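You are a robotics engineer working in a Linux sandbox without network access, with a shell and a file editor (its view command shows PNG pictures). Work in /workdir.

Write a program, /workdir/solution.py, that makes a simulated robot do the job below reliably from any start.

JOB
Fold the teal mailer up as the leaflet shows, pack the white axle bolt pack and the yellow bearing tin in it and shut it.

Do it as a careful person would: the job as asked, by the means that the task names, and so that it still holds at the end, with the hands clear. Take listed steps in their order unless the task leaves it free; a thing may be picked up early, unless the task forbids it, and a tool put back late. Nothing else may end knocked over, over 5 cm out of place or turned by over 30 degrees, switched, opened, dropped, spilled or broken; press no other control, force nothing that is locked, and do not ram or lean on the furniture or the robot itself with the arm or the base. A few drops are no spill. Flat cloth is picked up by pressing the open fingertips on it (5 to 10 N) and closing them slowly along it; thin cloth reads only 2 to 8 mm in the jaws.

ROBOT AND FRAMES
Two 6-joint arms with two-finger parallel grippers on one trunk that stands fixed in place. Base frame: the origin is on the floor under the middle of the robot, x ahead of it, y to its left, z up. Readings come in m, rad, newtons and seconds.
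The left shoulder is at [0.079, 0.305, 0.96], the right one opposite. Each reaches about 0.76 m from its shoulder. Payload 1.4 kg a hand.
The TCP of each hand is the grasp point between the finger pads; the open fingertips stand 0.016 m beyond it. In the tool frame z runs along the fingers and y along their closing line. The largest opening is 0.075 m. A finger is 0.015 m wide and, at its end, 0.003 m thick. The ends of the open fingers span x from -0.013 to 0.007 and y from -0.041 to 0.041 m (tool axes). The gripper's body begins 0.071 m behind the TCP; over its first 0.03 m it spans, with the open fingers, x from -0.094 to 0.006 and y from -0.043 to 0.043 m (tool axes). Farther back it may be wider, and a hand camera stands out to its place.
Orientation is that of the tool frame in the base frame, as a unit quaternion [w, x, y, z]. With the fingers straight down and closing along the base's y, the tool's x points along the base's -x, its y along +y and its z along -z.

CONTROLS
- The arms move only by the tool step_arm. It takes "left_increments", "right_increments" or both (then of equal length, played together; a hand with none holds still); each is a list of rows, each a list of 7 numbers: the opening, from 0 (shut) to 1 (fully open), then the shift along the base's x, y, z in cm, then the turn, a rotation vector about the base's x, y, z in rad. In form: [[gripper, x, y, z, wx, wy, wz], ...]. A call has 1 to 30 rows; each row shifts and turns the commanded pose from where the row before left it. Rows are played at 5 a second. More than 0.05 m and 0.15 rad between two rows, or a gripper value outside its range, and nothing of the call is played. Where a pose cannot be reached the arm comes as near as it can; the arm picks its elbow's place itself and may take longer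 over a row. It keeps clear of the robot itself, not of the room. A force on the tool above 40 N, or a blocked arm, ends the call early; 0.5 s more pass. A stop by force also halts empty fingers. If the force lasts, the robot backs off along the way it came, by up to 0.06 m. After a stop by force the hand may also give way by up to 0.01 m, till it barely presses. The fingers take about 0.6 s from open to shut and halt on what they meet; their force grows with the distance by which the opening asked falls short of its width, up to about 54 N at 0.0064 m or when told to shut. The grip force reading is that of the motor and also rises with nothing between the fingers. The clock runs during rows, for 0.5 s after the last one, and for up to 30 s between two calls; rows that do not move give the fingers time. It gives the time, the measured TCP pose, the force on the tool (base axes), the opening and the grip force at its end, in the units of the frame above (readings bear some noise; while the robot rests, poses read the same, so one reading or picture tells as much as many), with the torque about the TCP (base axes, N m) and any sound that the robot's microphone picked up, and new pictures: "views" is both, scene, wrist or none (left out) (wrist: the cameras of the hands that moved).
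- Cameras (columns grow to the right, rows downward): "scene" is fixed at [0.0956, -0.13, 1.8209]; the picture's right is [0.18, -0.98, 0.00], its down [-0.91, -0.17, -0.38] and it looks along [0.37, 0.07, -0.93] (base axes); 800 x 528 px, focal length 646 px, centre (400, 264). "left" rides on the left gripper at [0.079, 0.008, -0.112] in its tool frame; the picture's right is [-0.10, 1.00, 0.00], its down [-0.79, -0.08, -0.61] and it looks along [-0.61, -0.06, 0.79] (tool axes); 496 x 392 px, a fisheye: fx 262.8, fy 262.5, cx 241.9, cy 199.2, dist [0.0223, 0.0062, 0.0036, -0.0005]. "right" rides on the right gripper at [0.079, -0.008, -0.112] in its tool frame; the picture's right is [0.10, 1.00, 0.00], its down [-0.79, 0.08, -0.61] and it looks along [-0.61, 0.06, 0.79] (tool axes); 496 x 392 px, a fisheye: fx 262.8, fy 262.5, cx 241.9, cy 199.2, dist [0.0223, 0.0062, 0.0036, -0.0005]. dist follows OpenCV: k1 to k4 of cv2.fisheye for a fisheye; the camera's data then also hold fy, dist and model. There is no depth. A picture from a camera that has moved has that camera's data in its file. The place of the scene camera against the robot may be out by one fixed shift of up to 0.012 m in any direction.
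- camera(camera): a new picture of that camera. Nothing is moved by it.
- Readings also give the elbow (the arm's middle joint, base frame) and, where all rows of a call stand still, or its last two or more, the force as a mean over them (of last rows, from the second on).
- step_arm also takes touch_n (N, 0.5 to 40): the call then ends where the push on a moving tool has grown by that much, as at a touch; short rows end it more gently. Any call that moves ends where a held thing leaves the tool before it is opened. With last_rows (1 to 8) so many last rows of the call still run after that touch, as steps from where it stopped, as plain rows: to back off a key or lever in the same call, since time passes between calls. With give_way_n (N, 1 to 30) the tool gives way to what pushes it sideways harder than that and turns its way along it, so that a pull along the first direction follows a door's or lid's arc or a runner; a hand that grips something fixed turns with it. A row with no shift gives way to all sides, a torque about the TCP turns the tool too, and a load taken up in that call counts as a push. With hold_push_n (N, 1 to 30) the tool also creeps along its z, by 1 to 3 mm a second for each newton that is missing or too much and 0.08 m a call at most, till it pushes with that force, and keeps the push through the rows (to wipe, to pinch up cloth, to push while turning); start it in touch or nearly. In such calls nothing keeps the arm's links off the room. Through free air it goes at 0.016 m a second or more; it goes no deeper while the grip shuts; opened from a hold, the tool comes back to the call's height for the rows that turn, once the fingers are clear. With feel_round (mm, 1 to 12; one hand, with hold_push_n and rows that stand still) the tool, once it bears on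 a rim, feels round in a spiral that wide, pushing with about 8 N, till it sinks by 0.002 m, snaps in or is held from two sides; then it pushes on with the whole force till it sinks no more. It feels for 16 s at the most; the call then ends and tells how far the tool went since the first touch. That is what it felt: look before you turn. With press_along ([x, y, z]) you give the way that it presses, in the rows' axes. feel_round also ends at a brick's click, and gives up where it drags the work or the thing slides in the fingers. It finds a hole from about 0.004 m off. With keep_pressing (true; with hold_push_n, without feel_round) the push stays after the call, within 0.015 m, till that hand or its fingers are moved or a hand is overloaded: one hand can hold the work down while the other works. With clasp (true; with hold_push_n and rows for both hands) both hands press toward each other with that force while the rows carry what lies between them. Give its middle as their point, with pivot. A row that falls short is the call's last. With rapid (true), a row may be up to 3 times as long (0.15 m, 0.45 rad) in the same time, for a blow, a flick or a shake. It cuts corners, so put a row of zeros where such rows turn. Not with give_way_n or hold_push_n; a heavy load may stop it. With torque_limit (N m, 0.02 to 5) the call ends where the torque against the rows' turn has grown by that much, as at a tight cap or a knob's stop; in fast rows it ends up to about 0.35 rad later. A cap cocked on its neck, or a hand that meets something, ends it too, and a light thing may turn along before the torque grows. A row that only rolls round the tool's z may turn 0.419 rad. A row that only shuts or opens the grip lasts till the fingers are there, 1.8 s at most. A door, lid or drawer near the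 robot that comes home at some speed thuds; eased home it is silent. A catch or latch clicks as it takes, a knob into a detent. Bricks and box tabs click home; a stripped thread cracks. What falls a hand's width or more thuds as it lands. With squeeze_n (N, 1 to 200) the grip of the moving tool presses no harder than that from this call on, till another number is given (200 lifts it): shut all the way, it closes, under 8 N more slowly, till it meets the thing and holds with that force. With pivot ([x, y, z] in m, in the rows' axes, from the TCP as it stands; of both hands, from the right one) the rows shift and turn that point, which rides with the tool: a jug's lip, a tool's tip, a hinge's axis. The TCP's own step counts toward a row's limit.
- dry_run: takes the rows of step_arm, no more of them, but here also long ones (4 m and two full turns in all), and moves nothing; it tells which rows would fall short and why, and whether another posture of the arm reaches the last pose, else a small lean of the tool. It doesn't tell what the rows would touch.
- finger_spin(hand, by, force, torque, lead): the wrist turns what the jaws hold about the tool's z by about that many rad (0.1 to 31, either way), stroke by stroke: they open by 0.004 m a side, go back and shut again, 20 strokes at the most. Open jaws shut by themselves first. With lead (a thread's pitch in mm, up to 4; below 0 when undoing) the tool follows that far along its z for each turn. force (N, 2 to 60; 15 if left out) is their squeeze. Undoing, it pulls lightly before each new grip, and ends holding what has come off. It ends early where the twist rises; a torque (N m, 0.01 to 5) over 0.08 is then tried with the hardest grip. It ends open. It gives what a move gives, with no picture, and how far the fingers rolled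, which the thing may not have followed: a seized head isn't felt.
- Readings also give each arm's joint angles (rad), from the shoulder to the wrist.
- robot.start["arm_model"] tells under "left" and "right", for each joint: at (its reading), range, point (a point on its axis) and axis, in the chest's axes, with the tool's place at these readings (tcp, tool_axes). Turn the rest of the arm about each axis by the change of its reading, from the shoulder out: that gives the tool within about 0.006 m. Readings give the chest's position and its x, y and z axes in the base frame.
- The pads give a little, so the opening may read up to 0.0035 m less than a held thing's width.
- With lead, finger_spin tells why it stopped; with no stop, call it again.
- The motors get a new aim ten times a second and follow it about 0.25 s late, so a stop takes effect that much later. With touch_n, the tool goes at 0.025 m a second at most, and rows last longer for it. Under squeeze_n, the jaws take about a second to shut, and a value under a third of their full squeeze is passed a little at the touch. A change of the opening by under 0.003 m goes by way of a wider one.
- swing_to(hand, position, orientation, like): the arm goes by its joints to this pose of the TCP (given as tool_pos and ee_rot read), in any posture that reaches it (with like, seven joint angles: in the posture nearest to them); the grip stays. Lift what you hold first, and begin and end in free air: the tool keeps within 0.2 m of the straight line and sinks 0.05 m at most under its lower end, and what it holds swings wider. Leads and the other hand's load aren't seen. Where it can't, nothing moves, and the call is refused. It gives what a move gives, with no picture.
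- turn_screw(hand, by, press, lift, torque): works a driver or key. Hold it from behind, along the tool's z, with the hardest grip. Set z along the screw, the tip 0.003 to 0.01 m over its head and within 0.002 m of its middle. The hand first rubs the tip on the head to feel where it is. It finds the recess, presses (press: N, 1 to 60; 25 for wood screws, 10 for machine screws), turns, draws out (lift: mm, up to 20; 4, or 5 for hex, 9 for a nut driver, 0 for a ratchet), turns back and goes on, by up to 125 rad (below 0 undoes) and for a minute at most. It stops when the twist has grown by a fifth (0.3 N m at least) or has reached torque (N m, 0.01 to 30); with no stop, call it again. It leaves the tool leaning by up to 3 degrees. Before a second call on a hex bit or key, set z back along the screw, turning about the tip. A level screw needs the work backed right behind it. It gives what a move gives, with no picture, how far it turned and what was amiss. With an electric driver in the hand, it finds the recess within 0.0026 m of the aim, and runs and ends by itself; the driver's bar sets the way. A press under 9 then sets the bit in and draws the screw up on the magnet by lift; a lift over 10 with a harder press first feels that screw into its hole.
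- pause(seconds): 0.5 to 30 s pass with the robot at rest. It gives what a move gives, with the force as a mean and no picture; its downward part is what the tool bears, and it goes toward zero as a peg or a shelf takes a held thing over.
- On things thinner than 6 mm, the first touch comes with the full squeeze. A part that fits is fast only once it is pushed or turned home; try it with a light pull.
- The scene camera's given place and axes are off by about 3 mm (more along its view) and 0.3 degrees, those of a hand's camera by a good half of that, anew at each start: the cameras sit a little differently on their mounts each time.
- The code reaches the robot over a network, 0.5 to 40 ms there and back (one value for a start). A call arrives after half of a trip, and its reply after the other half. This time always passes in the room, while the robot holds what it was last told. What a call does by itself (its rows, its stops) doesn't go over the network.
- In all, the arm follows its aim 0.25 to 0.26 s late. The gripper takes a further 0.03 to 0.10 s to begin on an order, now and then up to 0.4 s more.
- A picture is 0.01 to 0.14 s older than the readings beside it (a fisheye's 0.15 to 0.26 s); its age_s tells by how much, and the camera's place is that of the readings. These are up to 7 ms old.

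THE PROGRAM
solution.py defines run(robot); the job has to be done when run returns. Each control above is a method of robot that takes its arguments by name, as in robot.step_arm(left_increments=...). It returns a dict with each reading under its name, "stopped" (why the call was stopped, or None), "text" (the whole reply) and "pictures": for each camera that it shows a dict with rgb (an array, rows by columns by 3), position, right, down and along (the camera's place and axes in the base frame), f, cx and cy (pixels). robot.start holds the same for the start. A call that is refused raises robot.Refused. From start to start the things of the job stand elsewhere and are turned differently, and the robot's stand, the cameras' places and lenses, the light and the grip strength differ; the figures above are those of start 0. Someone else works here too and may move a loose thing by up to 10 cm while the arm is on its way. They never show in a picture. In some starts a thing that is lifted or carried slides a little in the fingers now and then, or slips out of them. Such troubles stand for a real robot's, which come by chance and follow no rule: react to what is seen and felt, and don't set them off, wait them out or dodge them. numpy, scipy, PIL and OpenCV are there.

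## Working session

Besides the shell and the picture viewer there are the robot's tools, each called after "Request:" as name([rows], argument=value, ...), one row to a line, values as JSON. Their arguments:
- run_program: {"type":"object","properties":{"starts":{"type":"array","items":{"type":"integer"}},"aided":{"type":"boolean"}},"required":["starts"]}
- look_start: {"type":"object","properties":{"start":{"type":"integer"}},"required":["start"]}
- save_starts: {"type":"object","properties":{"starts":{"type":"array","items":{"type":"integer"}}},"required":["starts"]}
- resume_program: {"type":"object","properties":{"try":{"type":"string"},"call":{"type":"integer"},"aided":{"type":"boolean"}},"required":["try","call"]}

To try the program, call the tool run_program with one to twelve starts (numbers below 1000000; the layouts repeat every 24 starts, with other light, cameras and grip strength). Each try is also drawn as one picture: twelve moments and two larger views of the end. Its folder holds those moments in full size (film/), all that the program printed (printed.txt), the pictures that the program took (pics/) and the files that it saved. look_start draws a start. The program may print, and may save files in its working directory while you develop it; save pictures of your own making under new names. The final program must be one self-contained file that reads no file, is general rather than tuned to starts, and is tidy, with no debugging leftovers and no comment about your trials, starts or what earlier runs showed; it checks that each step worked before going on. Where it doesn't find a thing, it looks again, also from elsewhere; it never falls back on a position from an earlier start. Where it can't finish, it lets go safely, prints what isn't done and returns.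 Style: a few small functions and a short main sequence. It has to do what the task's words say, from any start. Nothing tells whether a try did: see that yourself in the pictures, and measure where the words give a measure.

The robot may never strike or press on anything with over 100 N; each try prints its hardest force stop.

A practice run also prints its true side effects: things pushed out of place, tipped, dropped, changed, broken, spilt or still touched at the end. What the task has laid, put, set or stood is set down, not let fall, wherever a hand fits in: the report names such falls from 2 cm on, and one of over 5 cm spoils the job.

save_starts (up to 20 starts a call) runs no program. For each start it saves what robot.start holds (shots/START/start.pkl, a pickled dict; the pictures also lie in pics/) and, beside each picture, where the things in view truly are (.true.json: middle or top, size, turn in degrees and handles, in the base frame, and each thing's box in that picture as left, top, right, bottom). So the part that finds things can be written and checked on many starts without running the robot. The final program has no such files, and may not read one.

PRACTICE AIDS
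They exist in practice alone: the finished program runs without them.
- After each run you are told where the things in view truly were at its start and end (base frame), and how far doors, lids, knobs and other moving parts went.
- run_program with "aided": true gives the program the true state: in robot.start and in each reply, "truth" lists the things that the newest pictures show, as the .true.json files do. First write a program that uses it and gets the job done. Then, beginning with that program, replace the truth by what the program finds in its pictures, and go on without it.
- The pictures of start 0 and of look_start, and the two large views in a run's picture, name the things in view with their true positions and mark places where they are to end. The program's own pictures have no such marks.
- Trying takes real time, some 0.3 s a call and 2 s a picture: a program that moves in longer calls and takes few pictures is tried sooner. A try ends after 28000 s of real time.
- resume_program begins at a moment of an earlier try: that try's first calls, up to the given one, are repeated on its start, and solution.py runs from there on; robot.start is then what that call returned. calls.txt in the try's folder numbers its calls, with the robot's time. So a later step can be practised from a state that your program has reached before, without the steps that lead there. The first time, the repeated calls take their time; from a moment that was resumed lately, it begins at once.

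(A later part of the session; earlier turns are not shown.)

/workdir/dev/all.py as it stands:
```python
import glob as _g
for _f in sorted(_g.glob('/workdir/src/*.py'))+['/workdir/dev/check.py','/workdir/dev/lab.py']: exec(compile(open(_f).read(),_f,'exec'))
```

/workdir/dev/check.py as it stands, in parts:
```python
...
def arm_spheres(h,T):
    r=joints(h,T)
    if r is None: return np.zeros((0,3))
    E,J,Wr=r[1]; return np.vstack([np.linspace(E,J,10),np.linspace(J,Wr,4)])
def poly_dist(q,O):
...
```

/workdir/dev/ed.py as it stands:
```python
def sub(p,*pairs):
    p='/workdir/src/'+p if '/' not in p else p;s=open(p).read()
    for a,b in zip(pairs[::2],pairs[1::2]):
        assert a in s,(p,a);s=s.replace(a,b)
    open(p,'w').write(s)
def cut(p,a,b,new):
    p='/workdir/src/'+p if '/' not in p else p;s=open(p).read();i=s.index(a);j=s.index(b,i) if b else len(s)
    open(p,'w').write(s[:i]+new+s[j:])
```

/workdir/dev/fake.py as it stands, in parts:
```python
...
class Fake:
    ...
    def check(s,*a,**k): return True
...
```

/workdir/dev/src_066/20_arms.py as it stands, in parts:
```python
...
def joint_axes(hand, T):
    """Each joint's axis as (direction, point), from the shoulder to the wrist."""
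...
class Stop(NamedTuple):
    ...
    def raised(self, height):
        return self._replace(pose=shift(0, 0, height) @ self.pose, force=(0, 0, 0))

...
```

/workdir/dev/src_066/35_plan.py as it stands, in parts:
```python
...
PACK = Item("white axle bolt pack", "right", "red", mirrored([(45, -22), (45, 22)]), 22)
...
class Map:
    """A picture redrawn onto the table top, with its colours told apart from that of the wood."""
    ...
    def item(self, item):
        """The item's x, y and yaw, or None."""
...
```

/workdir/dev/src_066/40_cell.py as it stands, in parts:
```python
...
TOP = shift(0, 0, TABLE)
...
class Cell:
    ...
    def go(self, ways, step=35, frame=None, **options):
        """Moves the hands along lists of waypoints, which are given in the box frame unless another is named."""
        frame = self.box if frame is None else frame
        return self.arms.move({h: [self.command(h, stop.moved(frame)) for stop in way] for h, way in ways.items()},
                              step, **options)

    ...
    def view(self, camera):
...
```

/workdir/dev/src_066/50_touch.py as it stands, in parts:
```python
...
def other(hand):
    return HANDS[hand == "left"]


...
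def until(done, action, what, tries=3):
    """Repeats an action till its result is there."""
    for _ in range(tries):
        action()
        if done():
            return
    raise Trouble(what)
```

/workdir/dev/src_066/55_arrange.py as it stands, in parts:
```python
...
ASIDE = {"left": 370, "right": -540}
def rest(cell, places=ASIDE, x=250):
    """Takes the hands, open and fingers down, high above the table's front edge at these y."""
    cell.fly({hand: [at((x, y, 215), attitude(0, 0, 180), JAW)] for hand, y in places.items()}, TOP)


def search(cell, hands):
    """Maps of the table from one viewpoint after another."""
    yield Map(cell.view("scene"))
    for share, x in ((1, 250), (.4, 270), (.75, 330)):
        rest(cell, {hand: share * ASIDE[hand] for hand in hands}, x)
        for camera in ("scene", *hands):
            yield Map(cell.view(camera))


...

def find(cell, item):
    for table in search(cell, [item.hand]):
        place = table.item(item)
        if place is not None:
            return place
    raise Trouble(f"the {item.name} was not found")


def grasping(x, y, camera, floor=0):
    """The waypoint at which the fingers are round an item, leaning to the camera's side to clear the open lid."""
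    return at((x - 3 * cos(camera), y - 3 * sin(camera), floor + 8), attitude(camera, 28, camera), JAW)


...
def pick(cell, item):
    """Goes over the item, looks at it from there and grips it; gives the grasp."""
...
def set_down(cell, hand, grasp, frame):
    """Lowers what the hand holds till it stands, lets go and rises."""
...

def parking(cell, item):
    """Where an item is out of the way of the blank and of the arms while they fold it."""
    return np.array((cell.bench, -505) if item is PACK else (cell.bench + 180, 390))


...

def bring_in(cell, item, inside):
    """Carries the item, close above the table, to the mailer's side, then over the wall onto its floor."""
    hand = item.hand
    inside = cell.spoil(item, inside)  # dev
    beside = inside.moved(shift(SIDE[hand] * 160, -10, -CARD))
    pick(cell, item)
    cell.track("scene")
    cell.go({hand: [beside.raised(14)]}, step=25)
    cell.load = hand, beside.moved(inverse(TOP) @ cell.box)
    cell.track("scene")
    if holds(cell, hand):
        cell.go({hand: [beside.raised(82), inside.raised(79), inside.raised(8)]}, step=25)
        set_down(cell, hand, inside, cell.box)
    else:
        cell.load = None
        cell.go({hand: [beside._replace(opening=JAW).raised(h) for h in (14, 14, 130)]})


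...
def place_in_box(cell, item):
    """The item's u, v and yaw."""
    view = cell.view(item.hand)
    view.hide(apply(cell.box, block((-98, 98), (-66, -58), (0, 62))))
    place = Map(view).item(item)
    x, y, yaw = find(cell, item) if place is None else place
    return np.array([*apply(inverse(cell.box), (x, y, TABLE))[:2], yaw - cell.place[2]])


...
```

View /tmp/m.png

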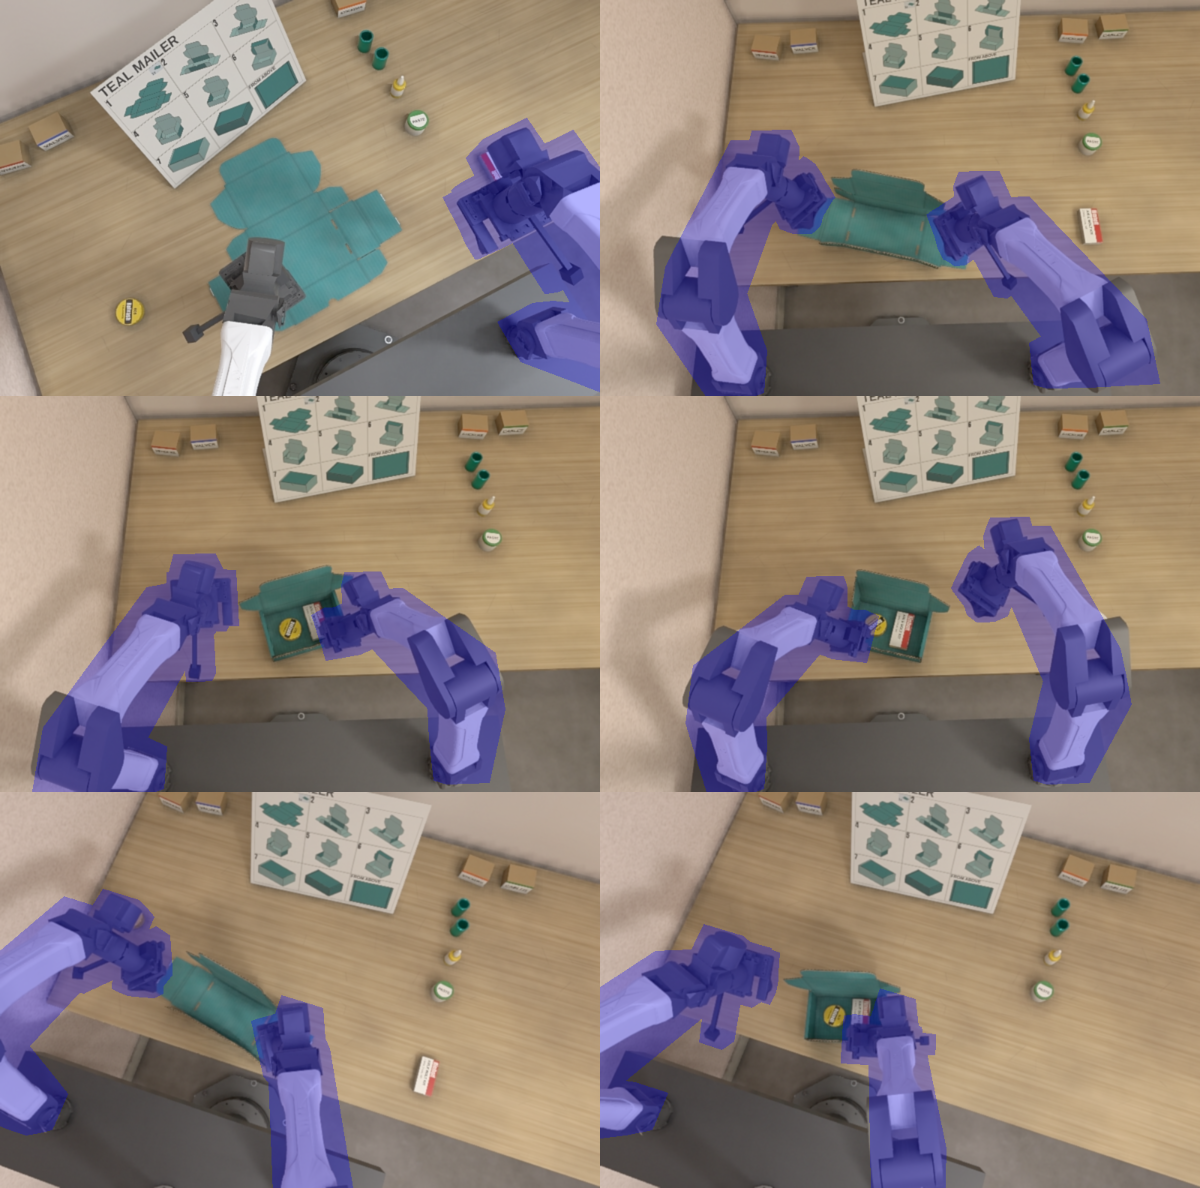

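```bash
cd /workdir; python3 - <<'E'
exec(open('dev/ed.py').read())
cut('55_arrange.py','def parking(','def bring_in(','''def carry_to(cell, item, spot):
    """Carries the item close above the table, round the things that stand at its back."""
    x, y, _ = pick(cell, item).tip
    way = [grasping(spot[0], y, 180) if item is PACK else grasping(x, spot[1], 180), grasping(*spot, 180)]
    cell.go({item.hand: [stop._replace(opening=0).raised(14) for stop in way]}, step=25, frame=TOP)
    set_down(cell, item.hand, way[-1], TOP)


def park(cell, item):
    """Sets the item where it is out of the way of the blank and of the arms while they fold it."""
    spot = (cell.bench, -505) if item is PACK else (cell.bench + 180, 390)
    until(lambda: np.linalg.norm(find(cell, item, cell.view(item.hand))[:2] - spot) < 30,
          lambda: carry_to(cell, item, spot), f"the {item.name} could not be set aside", 4)
    rest(cell, {item.hand: ASIDE[item.hand] * .6})


''')
sub('55_arrange.py','''def search(cell, hands):
    """Maps of the table from one viewpoint after another."""
    yield Map(cell.view("scene"))
''','''def search(cell, hands, *views):
    """Maps of the table from the given views, then from one viewpoint after another."""
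    yield from map(Map, views)
    yield Map(cell.view("scene"))
''','''def find(cell, item):
    for table in search(cell, [item.hand]):''','''def find(cell, item, *views):
    for table in search(cell, [item.hand], *views):''','''    place = Map(view).item(item)
    x, y, yaw = find(cell, item) if place is None else place
''','''    x, y, yaw = find(cell, item, view)
''',''', round the things that stand at its back."""''',''', first along one of its edges and then along the other."""''')
sub('/workdir/dev/check.py','np.linspace(J,Wr,4)])','np.linspace(J,Wr,4),[Wr-44*joint_axes(h,T)[4][0]]])')
E
python3 dev/t.py 220 2>&1 | grep "arm\|hands -\?[0-9] " | cut -c1-170 | head -30; ls runs/066_start103/ runs/066_start103/film; grep -v "step_arm$\|pause$\|camera$" runs/066_start103/calls.txt | head; for s in 103 102; do awk '$1>=70 && $1<=135 {printf "%s:%s%s ",$1,$2,substr($4,1,1)}' runs/066_start$s/calls.txt; echo; done
```

```text
seat_tabs:245 (199) [r right front ear -1 @0f-1] [r right top -1 @0f-3] [r right inner -1 @0f+4] [hands -0 @0]
seat_tabs:250 (200) [l front -1 @0f+2] [hands 2 @0]
seat_tabs:245 (208) [r right top -1 @0f-3] [r right inner -1 @0f-2] [hands -5 @1]
seat_tabs:250 (209) [l front -1 @0f+1] [hands 0 @0]
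seat_tabs:245 (217) [r right outer -1 @0f-1] [r right top -1 @0f-3] [r right inner -1 @0f-3] [hands -4 @1]
seat_tabs:250 (218) [l front -1 @0f+1] [hands 3 @0]
seat_tabs:253 (224) [r right front ear -1 @0f-1] [r right top -1 @1f-3] [hands 3 @0]
seat_tabs:245 (307) [l left front ear -1 @0f-1] [l left top -1 @0f+3] [l left inner -1 @0f-4] [hands -0 @0]
seat_tabs:250 (308) [r front -1 @0f-2] [hands 2 @0]
seat_tabs:245 (316) [l left top -1 @0f+3] [l left inner -1 @0f+2] [hands -5 @1]
seat_tabs:250 (317) [r front -1 @0f-1] [hands 0 @0]
seat_tabs:245 (325) [l left front ear -1 @0f-1] [l left top -1 @0f+3] [l left inner -1 @0f-3] [hands -4 @0]
seat_tabs:250 (326) [r front -1 @0f-1] [hands 3 @0]
seat_tabs:253 (332) [l left front ear -1 @0f+1] [l left top -1 @1f+3] [hands 3 @0]
runs/066_start103/:
calls.txt
film
film.png
pics
printed.txt
solution.py

runs/066_start103/film:
00_0s.png
01_35s.png
02_63s.png
03_89s.png
04_144s.png
05_227s.png
06_349s.png
07_465s.png
08_554s.png
09_582s.png
10_675s.png
11_828s.png
70:105.5p 71:105.6c 72:105.9c 73:108.6s 74:109.7p 75:109.8c 76:110.0c 77:110.3c 78:112.4s 79:113.5p 80:113.6c 81:115.9s 82:118.4s 83:120.1s 84:121.8s 85:122.5s 86:123.7p 87:123.7c 88:125.9s 89:128.4s 90:131.5s 91:135.3s 92:137.2s 93:138.4p 94:138.4c 95:140.8s 96:141.7s 97:144.5s 98:150.1s 99:152.6p 100:156.8s 101:159.1s 102:160.9s 103:162.0p 104:162.0c 105:164.2c 106:166.0c 107:167.1c 108:169.6s 109:170.5s 110:173.4s 111:179.0s 112:181.5p 113:185.9s 114:188.2s 115:190.0s 116:191.1p 117:191.1c 118:193.3c 119:195.1c 120:196.3c 121:198.8s 122:199.7s 123:202.8s 124:209.5s 125:211.2s 126:226.7p 127:231.9s 128:234.4s 129:236.2s 130:237.3p 131:237.4c 132:240.8s 133:241.9p 134:243.7s 135:244.8p 
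70:98.1s 71:99.2p 72:99.2c 73:101.5s 74:103.7s 75:106.7s 76:110.5s 77:112.5s 78:113.6p 79:113.6c 80:116.0s 81:117.0s 82:119.7s 83:125.7s 84:128.2p 85:132.4s 86:134.7s 87:136.4s 88:137.6p 89:137.6c 90:139.0c 91:141.4s 92:142.3s 93:145.3s 94:151.9s 95:153.5s 96:169.0p 97:174.3s 98:176.6s 99:178.4s 100:179.5p 101:179.5c 102:182.7s 103:183.8p 104:185.6s 105:186.7p 106:186.7c 107:188.1s 108:189.0s 109:190.2s 110:191.1s 111:192.2p 112:192.2c 113:196.5s 114:198.4s 115:199.9s 116:201.7s 117:203.6s 118:208.0s 119:214.0s 120:222.5p 121:226.1s 122:228.6s 123:229.8p 124:229.8c 125:234.2s 126:235.3s 127:237.8s 128:244.5s 129:245.6s 130:261.1p 131:266.3s 132:268.4s 133:270.8s 134:271.9p 135:271.9c 
```

```bash
cd /workdir && ls && ls dev src && wc -l src/*.py solution.py && diff -r src dev/src_066
```

```text
dev
pics
runs
shots
solution.py
src
start0
dev:
all.py
base0.py
build.py
cam0.py
check.py
e1.py
e10.py
e11.py
e12.py
e13.py
e14.py
e15.py
e16.py
e17.py
e18.py
e19.py
e2.py
e20.py
e21.py
e3.py
e4.py
e5.py
e6.py
e7.py
e8.py
e9.py
ed.py
eye.py
fake.py
full.py
items.py
kin0.py
lab.py
lg.sh
mont.py
p1.py
peek.py
pic.py
rect.py
reg.py
relook.py
sh.sh
sides.py
solution_058.py
solution_066.py
src_058
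src_063
src_066
t.py
t2.py
x.sh

src:
10_geometry.py
20_arms.py
30_vision.py
35_plan.py
40_cell.py
50_touch.py
55_arrange.py
60_fold.py
70_shut.py
90_main.py
   129 src/10_geometry.py
   184 src/20_arms.py
   251 src/30_vision.py
    89 src/35_plan.py
   182 src/40_cell.py
    69 src/50_touch.py
   237 src/55_arrange.py
   304 src/60_fold.py
   196 src/70_shut.py
    39 src/90_main.py
  1638 solution.py
  3318 total
diff -r src/30_vision.py dev/src_066/30_vision.py
73,74c73
<         motor = wrist - 55 * joint_axes(hand, T)[4][0]
<         chain = [np.array([80, -300 * SIDE[hand], 960]), elbow, knuckle, wrist, motor, wrist, apply(T, [-44, 0, -100])]
---
>         chain = [np.array([80, -300 * SIDE[hand], 960]), elbow, knuckle, wrist, apply(T, [-44, 0, -100])]
diff -r src/55_arrange.py dev/src_066/55_arrange.py
13,15c13,14
< def search(cell, hands, *views):
<     """Maps of the table from the given views, then from one viewpoint after another."""
<     yield from map(Map, views)
---
> def search(cell, hands):
>     """Maps of the table from one viewpoint after another."""
45,46c44,45
< def find(cell, item, *views):
<     for table in search(cell, [item.hand], *views):
---
> def find(cell, item):
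>     for table in search(cell, [item.hand]):
105,110c104,106
< def carry_to(cell, item, spot):
<     """Carries the item close above the table, first along one of its edges and then along the other."""
<     x, y, _ = pick(cell, item).tip
<     way = [grasping(spot[0], y, 180) if item is PACK else grasping(x, spot[1], 180), grasping(*spot, 180)]
<     cell.go({item.hand: [stop._replace(opening=0).raised(14) for stop in way]}, step=25, frame=TOP)
<     set_down(cell, item.hand, way[-1], TOP)
---
> def parking(cell, item):
>     """Where an item is out of the way of the blank and of the arms while they fold it."""
>     return np.array((cell.bench, -505) if item is PACK else (cell.bench + 180, 390))
114,118c110,120
<     """Sets the item where it is out of the way of the blank and of the arms while they fold it."""
<     spot = (cell.bench, -505) if item is PACK else (cell.bench + 180, 390)
<     until(lambda: np.linalg.norm(find(cell, item, cell.view(item.hand))[:2] - spot) < 30,
<           lambda: carry_to(cell, item, spot), f"the {item.name} could not be set aside", 4)
<     rest(cell, {item.hand: ASIDE[item.hand] * .6})
---
>     hand, spot = item.hand, parking(cell, item)
>     for _ in range(4):
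>         if np.linalg.norm(find(cell, item)[:2] - spot) < 30:
>             return
>         grasp = pick(cell, item)
>         x, y, _ = grasp.tip
>         way = [grasping(spot[0], y, 180) if item is PACK else grasping(x, spot[1], 180), grasping(*spot, 180)]
>         cell.go({hand: [stop._replace(opening=0).raised(14) for stop in way]}, step=25, frame=TOP)
>         set_down(cell, hand, way[-1], TOP)
>         rest(cell, {hand: ASIDE[hand] * .6})
>     raise Trouble(f"the {item.name} could not be set aside")
152c154,155
<     x, y, yaw = find(cell, item, view)
---
>     place = Map(view).item(item)
>     x, y, yaw = find(cell, item) if place is None else place
```

```bash
cd /workdir && cat src/10_geometry.py src/20_arms.py src/30_vision.py
```

```text
import re
from typing import NamedTuple

import cv2
import numpy as np
from scipy.linalg import block_diag
from scipy.spatial import KDTree
from scipy.spatial.transform import Rotation

# Lengths are in mm and angles in degrees; only the Arms class speaks the robot's units.
# The box frame sits on the table under the middle of the mailer's floor:
# u runs to the right side wall, v to the lid, w up.
U, V, W = np.eye(3)
HANDS = ("left", "right")
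SIDE = {"left": -1, "right": 1}
TABLE = 740.0
CARD = 3.0
JAW = 75.0
TIP = 16.0


# ---------------------------------------------------------------- geometry

def unit(v):
    v = np.asarray(v, float)
    return v / np.linalg.norm(v)


def sin(a):
    return np.sin(np.radians(a))


def cos(a):
    return np.cos(np.radians(a))


def wrap(a, period=360):
    return (a + period / 2) % period - period / 2


def pose(R=np.eye(3), p=(0, 0, 0)):
    T = np.eye(4)
    T[:3, :3], T[:3, 3] = R, p
    return T


def turn(axis, angle, about=(0, 0, 0)):
    """The rotation by angle round the line through about."""
    x, y, z = unit(axis)
    K = np.array([[0, -z, y], [z, 0, -x], [-y, x, 0]])
    R = np.eye(3) + sin(angle) * K + (1 - cos(angle)) * K @ K
    return pose(R, about - R @ about)


def shift(*p):
    return pose(p=np.ravel(p))


def inverse(T):
    return pose(T[:3, :3].T, -T[:3, :3].T @ T[:3, 3])


def apply(T, points):
    return np.asarray(points, float) @ T[:3, :3].T + T[:3, 3]


def on_table(x, y, yaw):
    return shift(x, y, TABLE) @ turn(W, yaw)


def yaw_of(T):
    return np.degrees(np.arctan2(T[1, 0], T[0, 0]))


def rotvec(R):
    return Rotation.from_matrix(R[:3, :3]).as_rotvec()


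def nudged(T, twist):
    """T shifted by twist[:3] and turned in place by the rotation vector twist[3:]."""
    return pose(Rotation.from_rotvec(twist[3:], degrees=True).as_matrix() @ T[:3, :3], T[:3, 3] + twist[:3])


def difference(A, B):
    """The twist that takes B to A."""
    return np.r_[A[:3, 3] - B[:3, 3], np.degrees(rotvec(A @ inverse(B)))]


# ---------------------------------------------------------------- the mailer

def mirrored(half):
    return half + [(-u, v) for u, v in half[::-1]]


def build_panels():
    """name: (parent, a point of the crease, the way outward, outline), all as the blank lies flat."""
    panels = {
        "floor": (None, (0, 0), (0, 1), mirrored([(98, -61.5), (98, 61.5)])),
        "front": ("floor", (0, -61.5), (0, -1),
                  mirrored([(0.1, -110), (7.5, -113), (11, -120.5), (95, -120.5), (95, -61.5)])),
        "back": ("floor", (0, 61.5), (0, 1), mirrored([(95, 61.5), (95, 120.5)])),
        "lid": ("back", (0, 120.5), (0, 1), mirrored([(88.5, 120.5), (88.5, 240)])),
        "tuck": ("lid", (0, 240), (0, 1),
                 mirrored([(82.5, 240), (82.5, 273), (80, 282.5), (72.5, 290), (63, 292.5)])),
    }
    ear = [(95, 64.5), (152, 64.5), (152, 102), (129, 116), (95, 118.5)]
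    wing = [(87, 122.5), (99, 127), (112, 138), (126, 154), (137.5, 175), (137.5, 217), (87, 234)]
    for side, s in SIDE.items():
        for name, parent, u0, outline in (
                ("front ear", "front", 95, [(u, -v) for u, v in ear]),
                ("back ear", "back", 95, ear),
                ("wing", "lid", 87, wing),
                ("outer", "floor", 98, [(98, -61.5), (157.3, -61.5), (157.3, 61.5), (98, 61.5)]),
                ("top", side + " outer", 157.3, [(157.3, -58.5), (164, -58.5), (164, 58.5), (157.3, 58.5)]),
                ("inner", side + " top", 164, [(164, -58), (221.5, -55), (221.5, 55), (164, 58)])):
            panels[f"{side} {name}"] = (parent, (s * u0, 0), (s, 0), [(s * u, v) for u, v in outline])
    return panels


PANELS = build_panels()


def panel_poses(folds):
    """For each panel the map from the flat blank (w = 0 in the middle of the card) to the box frame."""
    poses = {"floor": shift(0, 0, CARD / 2)}
    for name, (parent, crease, out, _) in PANELS.items():
        if parent:
            poses[name] = poses[parent] @ turn((out[1], -out[0], 0), folds.get(name, 0), np.array([*crease, 0.]))
    return poses


# ---------------------------------------------------------------- the arms

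JOINT_STIFFNESS = (80, 80, 70, 13, 12, 12)
LEAST_CHANGE = 3.1  # a smaller change of the opening would go by way of a wider one


def joints(hand, T):
    """The joint angles (rad) for a tool pose and the places of elbow and wrist, or None."""
    s, x, z = -SIDE[hand], T[:3, 0], T[:3, 2]
    upper, fore = 264.0, 252.2
    wrist, base = T[:3, 3] - 166 * z - 44.5 * x, np.array([60, 300 * s, 960.])
    swing = np.arctan2(wrist[1] - base[1], wrist[0] - base[0])
    out = np.array([np.cos(swing), np.sin(swing), 0])
    across = np.array([-out[1], out[0], 0])
    link = unit(z - across * (z @ across))
    knuckle, shoulder = wrist - 74 * link, base + 20 * out
    reach, rise = (knuckle - shoulder) @ out, (knuckle - shoulder)[2]
    span = np.hypot(reach, rise)
    if span >= upper + fore:
        return None
    up = np.arctan2(rise, reach) + np.arccos(np.clip((upper ** 2 + span ** 2 - fore ** 2) / (2 * upper * span), -1, 1))
    elbow = shoulder + upper * (np.cos(up) * out + np.sin(up) * W)
    down = np.arctan2((knuckle - elbow)[2], (knuckle - elbow) @ out)
    x0 = np.cross(across, link)
    q = [-s * swing, np.pi / 2 - up, up - down + .2405,
         wrap(down - np.arctan2(link[2], link @ out), 2 * np.pi) - .2405,
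         np.pi / 2 + s * np.arcsin(np.clip(z @ across, -1, 1)),
         -s * np.arctan2(x @ np.cross(z, x0), x @ x0)]
    return np.array(q), (elbow, knuckle, wrist)


def joint_axes(hand, T):
    """Each joint's axis as (direction, point), from the shoulder to the wrist."""
    found = joints(hand, T)
    if found is None:
        return [(W, T[:3, 3])] * 6
    elbow, knuckle, wrist = found[1]
    base = np.array([60, -300 * SIDE[hand], 960.])
    across = unit(np.cross(W, wrist - base))
    return [(W, base), (across, base), (across, elbow), (across, knuckle),
            (unit(np.cross(across, wrist - knuckle)), wrist), (T[:3, 2], wrist)]


def straining(hand, T, force, point):
    """What to command so that the soft arm stands at T and exerts force (N) at point."""
    twist = np.zeros(6)
    for (axis, origin), stiffness in zip(joint_axes(hand, T), JOINT_STIFFNESS):
        angle = np.cross(point - origin, force) @ axis / 1000 / stiffness
        twist += angle * np.r_[np.cross(axis, T[:3, 3] - origin), np.degrees(axis)]
    return nudged(T, twist)


def attitude(toward, lean, camera):
    """Fingers down, the hand leaning by lean to the azimuth toward, its camera to the azimuth camera."""
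    upright = pose(np.array([[cos(camera), sin(camera), 0], [sin(camera), -cos(camera), 0], [0, 0, -1]]))
    return turn((-sin(toward), cos(toward), 0), lean) @ upright


def tip_at(point, A, offset=0.0):
    """The tool pose with attitude A whose fingertip, offset along the closing line, is at point."""
    return shift(point) @ A @ shift(0, -offset, -TIP)


class Stop(NamedTuple):
    """A waypoint: the tool's pose, the opening, and the force (N) to exert at a point of the tool."""
    pose: np.ndarray
    opening: float = 0
    force: tuple = (0, 0, 0)
    point: tuple = (0, 0, TIP)

    @property
    def tip(self):
        return apply(self.pose, (0, 0, TIP))

    def moved(self, T):
        return self._replace(pose=T @ self.pose, force=T[:3, :3] @ self.force)

    def plus(self, *force):
        return self._replace(force=np.add(self.force, force))

    def eased(self):
        return self._replace(force=(0, 0, 0))

    def raised(self, height):
        return self._replace(pose=shift(0, 0, height) @ self.pose, force=(0, 0, 0))

    def mirrored(self):
        flip_u, flip_y = np.diag([-1, 1, 1, 1]), np.diag([1, -1, 1, 1])
        return Stop(flip_u @ self.pose @ flip_y, self.opening, flip_u[:3, :3] @ self.force, flip_y[:3, :3] @ self.point)


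def at(point, A, opening=0, finger=0, force=(0, 0, 0)):
    """The waypoint with a fingertip at point: finger is 1 or -1 along the closing line, or 0 for the middle."""
    offset = finger * opening / 2
    return Stop(tip_at(point, A, offset), opening, force, (0, offset, TIP))


def between(A, B, t):
    R = Rotation.from_rotvec(t * rotvec(B @ inverse(A))).as_matrix() @ A[:3, :3]
    return pose(R, A[:3, 3] + t * (B[:3, 3] - A[:3, 3]))


class Arms:
    """Moves the hands along lists of (pose, opening) and keeps track of what was commanded."""

    def __init__(self, robot):
        self.robot, self.reply, self.resting, self.clicks = robot, robot.start, True, 0
        self.aim = {h: self.tool(h) for h in HANDS}
        self.opening = {h: min(JAW, self.width(h)) for h in HANDS}
        self.unsure = set()

    def tool(self, hand):
        w, x, y, z = self.reply[hand + "_ee_rot"]
        return pose(Rotation.from_quat([x, y, z, w]).as_matrix(), 1000 * np.array(self.reply[hand + "_tool_pos"]))

    def width(self, hand):
        return 1000 * self.reply[hand + "_width"]

    def rows(self, ways, step):
        """Cuts the ways into short steps; the hands pass their waypoints together."""
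        rows = {h: [(self.aim[h], self.opening[h])] for h in ways}
        for i in range(max(map(len, ways.values()))):
            goals = {h: way[i] if i < len(way) else rows[h][-1] for h, way in ways.items()}
            legs = [difference(T, rows[h][-1][0]) for h, (T, _) in goals.items()]
            n = int((np.linalg.norm(np.reshape(legs, (-1, 2, 3)), axis=2) / (step, min(8, .38 * step))).max()) + 1
            for h, (T, opening) in goals.items():
                start, before = rows[h][-1]
                opening = before if abs(opening - before) < LEAST_CHANGE else opening
                rows[h] += [(between(start, T, (k + 1) / n), opening) for k in range(n)]
        return {h: r[1:] for h, r in rows.items()}

    def increments(self, hand, rows):
        before = [self.aim[hand]] + [T for T, _ in rows]
        steps = [(difference(T, A), opening) for (T, opening), A in zip(rows, before)]
        return [[float(opening / JAW), *map(float, d[:3] / 10), *map(float, np.radians(d[3:]))] for d, opening in steps]

    def play(self, rows, **options):
        """Plays up to 30 of the rows, takes those that were played off the lists and gives the reply's text."""
        increments = {h + "_increments": self.increments(h, r[:30]) for h, r in rows.items()}
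        self.reply, self.resting = self.robot.step_arm(**increments, **options), False
        text = self.reply["text"]
        self.clicks += text.count("click")
        cut = re.search(r"(?:stopped in|out of reach[^\n]*?) row (\d+)", text)
        played = int(cut.group(1)) if cut else 30
        for h, r in rows.items():
            before, last = ([self.aim[h]] + [T for T, _ in r[:played]])[-2:]
            if f"{h} hand out of reach" in text:
                last = between(before, last, .5)
                self.unsure.add(h)
            self.aim[h], self.opening[h] = last, r[:played][-1][1]
            del r[:played]
        return text

    def move(self, ways, step=35, **options):
        """Plays the ways, step mm a row; tells whether they were played to the end."""
        rows, retries = self.rows(ways, step), 3
        while any(rows.values()):
            text = self.play(rows, **options)
            if self.reply["stopped"]:
                remaining = {h: rows.get(h) or [(self.aim[h], self.opening[h])] for h in HANDS}
                self.aim, retries = {h: self.tool(h) for h in HANDS}, retries - 1
                if retries < 0 or not re.search("left the tool|was blocked", text):
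                    return False
                rows = self.rows(remaining, step)
            elif "out of reach" in text:
                return False
        return True

    def regain(self, hand):
        """For a hand in free air: tells whether its aim is off or in doubt, and then aims from where it is."""
        astray = hand in self.unsure or np.linalg.norm(difference(self.aim[hand], self.tool(hand))) > 16
        if astray:
            self.aim[hand] = self.tool(hand)
            self.unsure.discard(hand)
        return astray

    def wait(self, seconds):
        self.reply, self.resting = self.robot.pause(seconds=seconds), True

    def settle(self):
        if not self.resting:
            self.wait(.6)


# ---------------------------------------------------------------- pictures

class View:
    """One picture with its camera."""

    def __init__(self, picture):
        self.camera = pose(np.c_[picture["right"], picture["down"], picture["along"]],
                           1000 * np.array(picture["position"]))
        self.focal = np.array([picture["f"], picture.get("fy", picture["f"])])
        self.centre = np.array([picture["cx"], picture["cy"]]) - .5
        self.lens = picture.get("dist")
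        self.rgb = cv2.GaussianBlur(picture["rgb"].astype(np.float32), (0, 0), .7)
        r, g, b = np.moveaxis(self.rgb, 2, 0)
        self.teal = (g - r) / (g + r + 12)
        self.light = np.log(g + b + 12)
        self.hidden = np.zeros(g.shape, np.uint8)

    def bend(self, angle):
        k, t = self.lens, angle ** 2
        return angle * (1 + t * (k[0] + t * (k[1] + t * (k[2] + t * k[3]))))

    def pixels(self, points):
        q = apply(inverse(self.camera), points)
        if self.lens is None:
            return self.centre + self.focal * q[..., :2] / np.maximum(q[..., 2:], 1)
        radius = np.linalg.norm(q[..., :2], axis=-1, keepdims=True) + 1e-9
        return self.centre + self.focal * q[..., :2] / radius * self.bend(np.arctan2(radius, q[..., 2:]))

    def rays(self, pixels):
        q = (np.asarray(pixels, float) - self.centre) / self.focal
        ahead = np.ones_like(q[..., :1])
        if self.lens is not None:
            angle = radius = np.linalg.norm(q, axis=-1, keepdims=True) + 1e-9
            for _ in range(5):
                angle = angle * radius / self.bend(angle)
            q, ahead = q / radius * np.sin(angle), np.cos(angle)
        return np.concatenate([q, ahead], -1) @ self.camera[:3, :3].T

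    def sample(self, image, pixels, outside=0):
        at = np.asarray(pixels, np.float32).reshape(len(pixels), -1, 2)
        how = cv2.INTER_NEAREST if image.dtype == np.uint8 else cv2.INTER_LINEAR
        found = cv2.remap(image, at, None, how, borderMode=cv2.BORDER_CONSTANT, borderValue=outside)
        return found.reshape(np.shape(pixels)[:-1] + image.shape[2:])

    def hide(self, points):
        """Marks what lies behind the convex hull of the points as unknown."""
        points = points[apply(inverse(self.camera), points)[:, 2] > 5]
        if len(points) > 2:
            cv2.fillConvexPoly(self.hidden, cv2.convexHull(np.int32(self.pixels(points).clip(-3000, 3000))), 1)


def block(x, y, z):
    return np.array([(a, b, c) for a in np.linspace(*x, 3) for b in np.linspace(*y, 3) for c in np.linspace(*z, 3)])


def hide_hand(view, hand, T, width, own):
    """Hides the hand and its arm in the view; own tells that the camera rides on this hand."""
    m = 1.5 if own else 8
    for s in (-1, 1):
        levels = [block((back - m, 6 + m), (s * (width / 2 - m), s * (width / 2 + thick + m)), (z + m, z + m))
                  for z, back, thick in ((16, -3, 1), (9, -11, 4), (-24, -38, 14), (-66, -97, 27))]
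        for lower, upper in zip(levels, levels[1:]):
            view.hide(apply(T, np.vstack([lower, upper])))
    for y in range(-45, 45, 15):
        view.hide(apply(T, block((-100 - m, 6 + m), (y - m, y + 15 + m), (-100, -66 + m))))
    found = None if own else joints(hand, T)
    if found:
        elbow, knuckle, wrist = found[1]
        ball = block((-38, 38), (-38, 38), (-38, 38))
        view.hide(apply(T, block((-20, 105), (-25, 25), (-140, -95))))
        motor = wrist - 55 * joint_axes(hand, T)[4][0]
        chain = [np.array([80, -300 * SIDE[hand], 960]), elbow, knuckle, wrist, motor, wrist, apply(T, [-44, 0, -100])]
        for a, b in zip(chain, chain[1:]):
            view.hide(np.vstack([a + ball, (a + b) / 2 + ball, b + ball]))


# ---------------------------------------------------------------- the mailer in pictures

NAMES = list(PANELS)
REACHES = (40, 30, 20, 14, 9, 6, 4, 3, 3)


def build_outline(spacing=4.0):
    """Points along all panel borders: place, way along, way out, panel; and a map of the flat blank."""
    place, along, out, owner = [], [], [], []
    flat = np.full((1000, 1000), -1, np.int8)
    for k, (_, _, _, outline) in enumerate(PANELS.values()):
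        corners = np.array(outline, float)
        cv2.fillPoly(flat, [np.int32(8 * (2 * corners + (500, 300)))], k, shift=3)
        hand = np.sign(cv2.contourArea(np.float32(corners), True))
        for a, b in zip(corners, np.roll(corners, -1, 0)):
            n = int(np.linalg.norm(b - a) / spacing)
            for t in (np.arange(n) + .5) / max(n, 1):
                d = unit(b - a)
                place.append([*(a + t * (b - a)), 0])
                along.append([*d, 0])
                out.append([hand * d[1], -hand * d[0], 0])
                owner.append(k)
    return np.array(place), np.array(along), np.array(out), np.array(owner), flat


EDGE_PLACE, EDGE_ALONG, EDGE_OUT, EDGE_OWNER, FLAT = build_outline()
CARRIES = np.eye(len(NAMES), dtype=bool)
for child, name in enumerate(NAMES[1:], 1):
    CARRIES[:, child] |= CARRIES[:, NAMES.index(PANELS[name][0])]


def panel_at(places):
    """The panel at each place of the flat blank, or -1."""
    cell = np.rint((2 * places[:, :2] + (500, 300)).clip(0, 999)).astype(int)
    return FLAT[cell[:, 1], cell[:, 0]]


def placed_panels(view, box, folds):
    """The pose of each panel's face that is turned to the camera, and which face it is (1: inner)."""
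    poses = [box @ T for T in panel_poses(folds).values()]
    faces = np.array([np.sign((view.camera[:3, 3] - T[:3, 3]) @ T[:3, 2]) for T in poses])
    return np.array([T @ shift(0, 0, f * CARD / 2) for T, f in zip(poses, faces)]), faces


def cast(view, poses, pixels):
    """The panel that each pixel shows, or -1."""
    rays = view.rays(pixels)
    seen, depth = np.full(len(rays), -1), np.full(len(rays), np.inf)
    for k, T in enumerate(poses):
        eye, way = apply(inverse(T), view.camera[:3, 3]), rays @ T[:3, :3]
        t = -eye[2] / np.where(way[:, 2] == 0, 1e-9, way[:, 2])
        hit = (t > 0) & (t < depth) & (panel_at(eye + t[:, None] * way) == k)
        seen[hit], depth[hit] = k, t[hit]
    return seen


def visible_edges(view, box, folds):
    """The border points in sight: place, pixel, pixel normal, panel, and the panel beyond (-1: none)."""
    poses, faces = placed_panels(view, box, folds)
    R = poses[EDGE_OWNER, :3, :3]
    place = np.einsum("nij,nj->ni", R, EDGE_PLACE) + poses[EDGE_OWNER, :3, 3]
    pixel = view.pixels(place)
    along, out = (view.pixels(place + np.einsum("nij,nj->ni", R, way)) - pixel for way in (EDGE_ALONG, EDGE_OUT))
    normal = along[:, ::-1] * (1, -1) / (np.linalg.norm(along, axis=1, keepdims=True) + 1e-9)
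    normal *= np.sign((normal * out).sum(1, keepdims=True))
    keep = view.sample(view.hidden, pixel, 1) == 0
    place, pixel, normal, owner = place[keep], pixel[keep], normal[keep], EDGE_OWNER[keep]
    if not keep.any():
        return place, pixel, normal, owner, owner
    inner, beyond, farther = cast(view, poses, np.vstack([pixel + d * normal for d in (-1.5, 2, 6)])).reshape(3, -1)
    beyond = np.where(beyond < 0, farther, beyond)
    facing = poses[:, :3, 2] * faces[:, None]
    alike = (beyond >= 0) & (faces[owner] == faces[beyond]) & ((facing[owner] * facing[beyond]).sum(1) > cos(25))
    keep = (inner == owner) & ~alike
    return place[keep], pixel[keep], normal[keep], owner[keep], beyond[keep]


def edge_strengths(view, pixel, normal, beyond, reach):
    """How much each step along the normals, up to reach pixels, looks like the border: 0 to 1."""
    line = pixel[:, None] + np.arange(-reach - 3, reach + 4)[:, None] * normal[:, None]
    teal, light = view.sample(view.teal, line), view.sample(view.light, line)
    covered = view.sample(view.hidden, line, 1) > 0
    inside, outside = teal[:, :-6], teal[:, 6:]
    rim = (teal[:, 2:-4] - teal[:, 4:-2]) / .12 * (outside < .09)
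    step = abs(light[:, 2:-4] - light[:, 4:-2] + light[:, 1:-5] - light[:, 5:-1]) / .4 * (outside > .09)
    strength = np.where(beyond[:, None] < 0, rim, step) * (inside > .12) * ~(covered[:, :-6] | covered[:, 6:])
    return strength.clip(0, None)


def find_edges(view, pixel, normal, beyond, reach):
    """How far along its normal each border point truly lies, and the trust in it."""
    strength = edge_strengths(view, pixel, normal, beyond, reach)
    steps = np.arange(-reach, reach + 1)
    peak = (strength >= np.roll(strength, 1, 1)) & (strength >= np.roll(strength, -1, 1))
    best = (np.minimum(strength, 1) * peak * (1 - .5 * abs(steps) / reach) + .01 * strength).argmax(1)
    a, b, c = (strength[np.arange(len(best)), (best + d).clip(0, 2 * reach)] for d in (-1, 0, 1))
    offset = steps[best] + ((c - a) / (2 * np.maximum(2 * b - a - c, 1e-6))).clip(-.5, .5)
    return offset, np.where(b > .25, np.minimum(b, 1), 0) * np.where(beyond < 0, 1, .5)


def blurred(view, box, folds, pixel):
    """Which pixels lie by a panel that is seen edge-on, so that its cut edge hides the outline."""
    poses = placed_panels(view, box, folds)[0][EDGE_OWNER]
    place = np.einsum("nij,nj->ni", poses[:, :3, :3], EDGE_PLACE) + poses[:, :3, 3]
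    sight = place - view.camera[:3, 3]
    edge_on = abs((sight * poses[:, :3, 2]).sum(1)) < sin(12) * np.linalg.norm(sight, axis=1)
    return KDTree(view.pixels(place[edge_on])).query(pixel)[0] < 5 if edge_on.any() else np.zeros(len(pixel), bool)


def fit_mailer(view, believed, box, folds, spread, loose, reaches):
    """Draws the model, from the pose box, onto the picture's edges.

    spread is the covariance of its shift and turn from the believed pose, loose tells how far each crease may be off.
    Gives the box, the folds, the share of outline points that fit, and what the picture tells of the box.
    """
    folds, creases = dict(folds), [NAMES.index(n) for n in loose]
    prior = block_diag(np.linalg.inv(spread), *[d ** -2. for d in loose.values()])
    moved = np.r_[difference(box, believed), np.zeros(len(loose))]
    for reach in reaches:
        place, pixel, normal, owner, beyond = visible_edges(view, box, folds)
        if len(place) < 12:
            return box, folds, 0.0, np.zeros((6, 6))
        offset, trust = find_edges(view, pixel, normal, beyond, reach)
        trust = trust * np.where(beyond < 0, 1, min(1, (6 / reach) ** 2))
        pull = np.stack([((view.pixels(place + e) - pixel) * normal).sum(1) for e in np.eye(3)], 1)
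        columns = [pull, np.radians(np.cross(place - box[:3, 3], pull))]
        poses = panel_poses(folds)
        for k in creases:
            _, crease, out, _ = PANELS[NAMES[k]]
            T = box @ poses[NAMES[k]]
            swing = np.cross(T[:3, :3] @ (out[1], -out[0], 0), place - apply(T, [*crease, 0]))
            columns.append(np.radians((swing * pull).sum(1) * CARRIES[k, owner])[:, None])
        J, change = np.hstack(columns), np.zeros(len(prior))
        for scale in np.geomspace(reach, max(reach / 5, .8), 6):
            weight = trust / (1 + ((offset - J @ change) / scale) ** 2) ** 2 / (3 * scale) ** 2
            known = (J.T * weight) @ J + prior
            change = np.linalg.solve(known, (J.T * weight) @ offset - prior @ moved)
        moved += change
        box = nudged(box, change[:6])
        for k, d in zip(creases, change[6:]):
            folds[NAMES[k]] = folds.get(NAMES[k], 0) + d
    fits = (trust > 0) & (abs(offset - J @ change) < np.maximum(1.6, 1.5 * np.linalg.norm(pull, axis=1)))
    telling = (beyond < 0) & (fits | ~blurred(view, box, folds, pixel))
    share = fits[telling].sum() / (telling.sum() + 10)
    return box, folds, share, np.linalg.inv(np.linalg.inv(known)[:6, :6]) - prior[:6, :6]


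def cover(view, box, folds):
    """By how many the teal pixels under the model outnumber the others."""
    shape = np.zeros_like(view.hidden)
    for k, T in enumerate(panel_poses(folds).values()):
        cv2.fillPoly(shape, [np.int32(view.pixels(apply(box @ T, EDGE_PLACE[EDGE_OWNER == k])).round())], 1)
    under = (shape > 0) & (view.hidden == 0)
    return 2 * np.count_nonzero(view.teal[under] > .09) - np.count_nonzero(under)


def support(view, box, folds, name):
    """How well the picture shows the borders of a panel and of those that it carries."""
    _, pixel, normal, owner, beyond = visible_edges(view, box, folds)
    own = CARRIES[NAMES.index(name), owner]
    if not own.any():
        return 0
    return (edge_strengths(view, pixel[own], normal[own], beyond[own], 3).max(1).clip(0, 1) - .45).sum()


def scan_crease(view, box, folds, name, expected, sharp):
    """The crease's angle that explains the picture best; the expected one where it shows no difference."""
    def score(angle):
        trial = {**folds, name: angle}
        return cover(view, box, trial) / 30 + (sharp and support(view, box, trial, name)) - abs(angle - expected) / 30

    angles = expected + np.arange(-120, 121, 3 if sharp else 6)
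    return max(angles[(angles > -25) & (angles < (93 if name in ("front", "back") else 120))], key=score)
```

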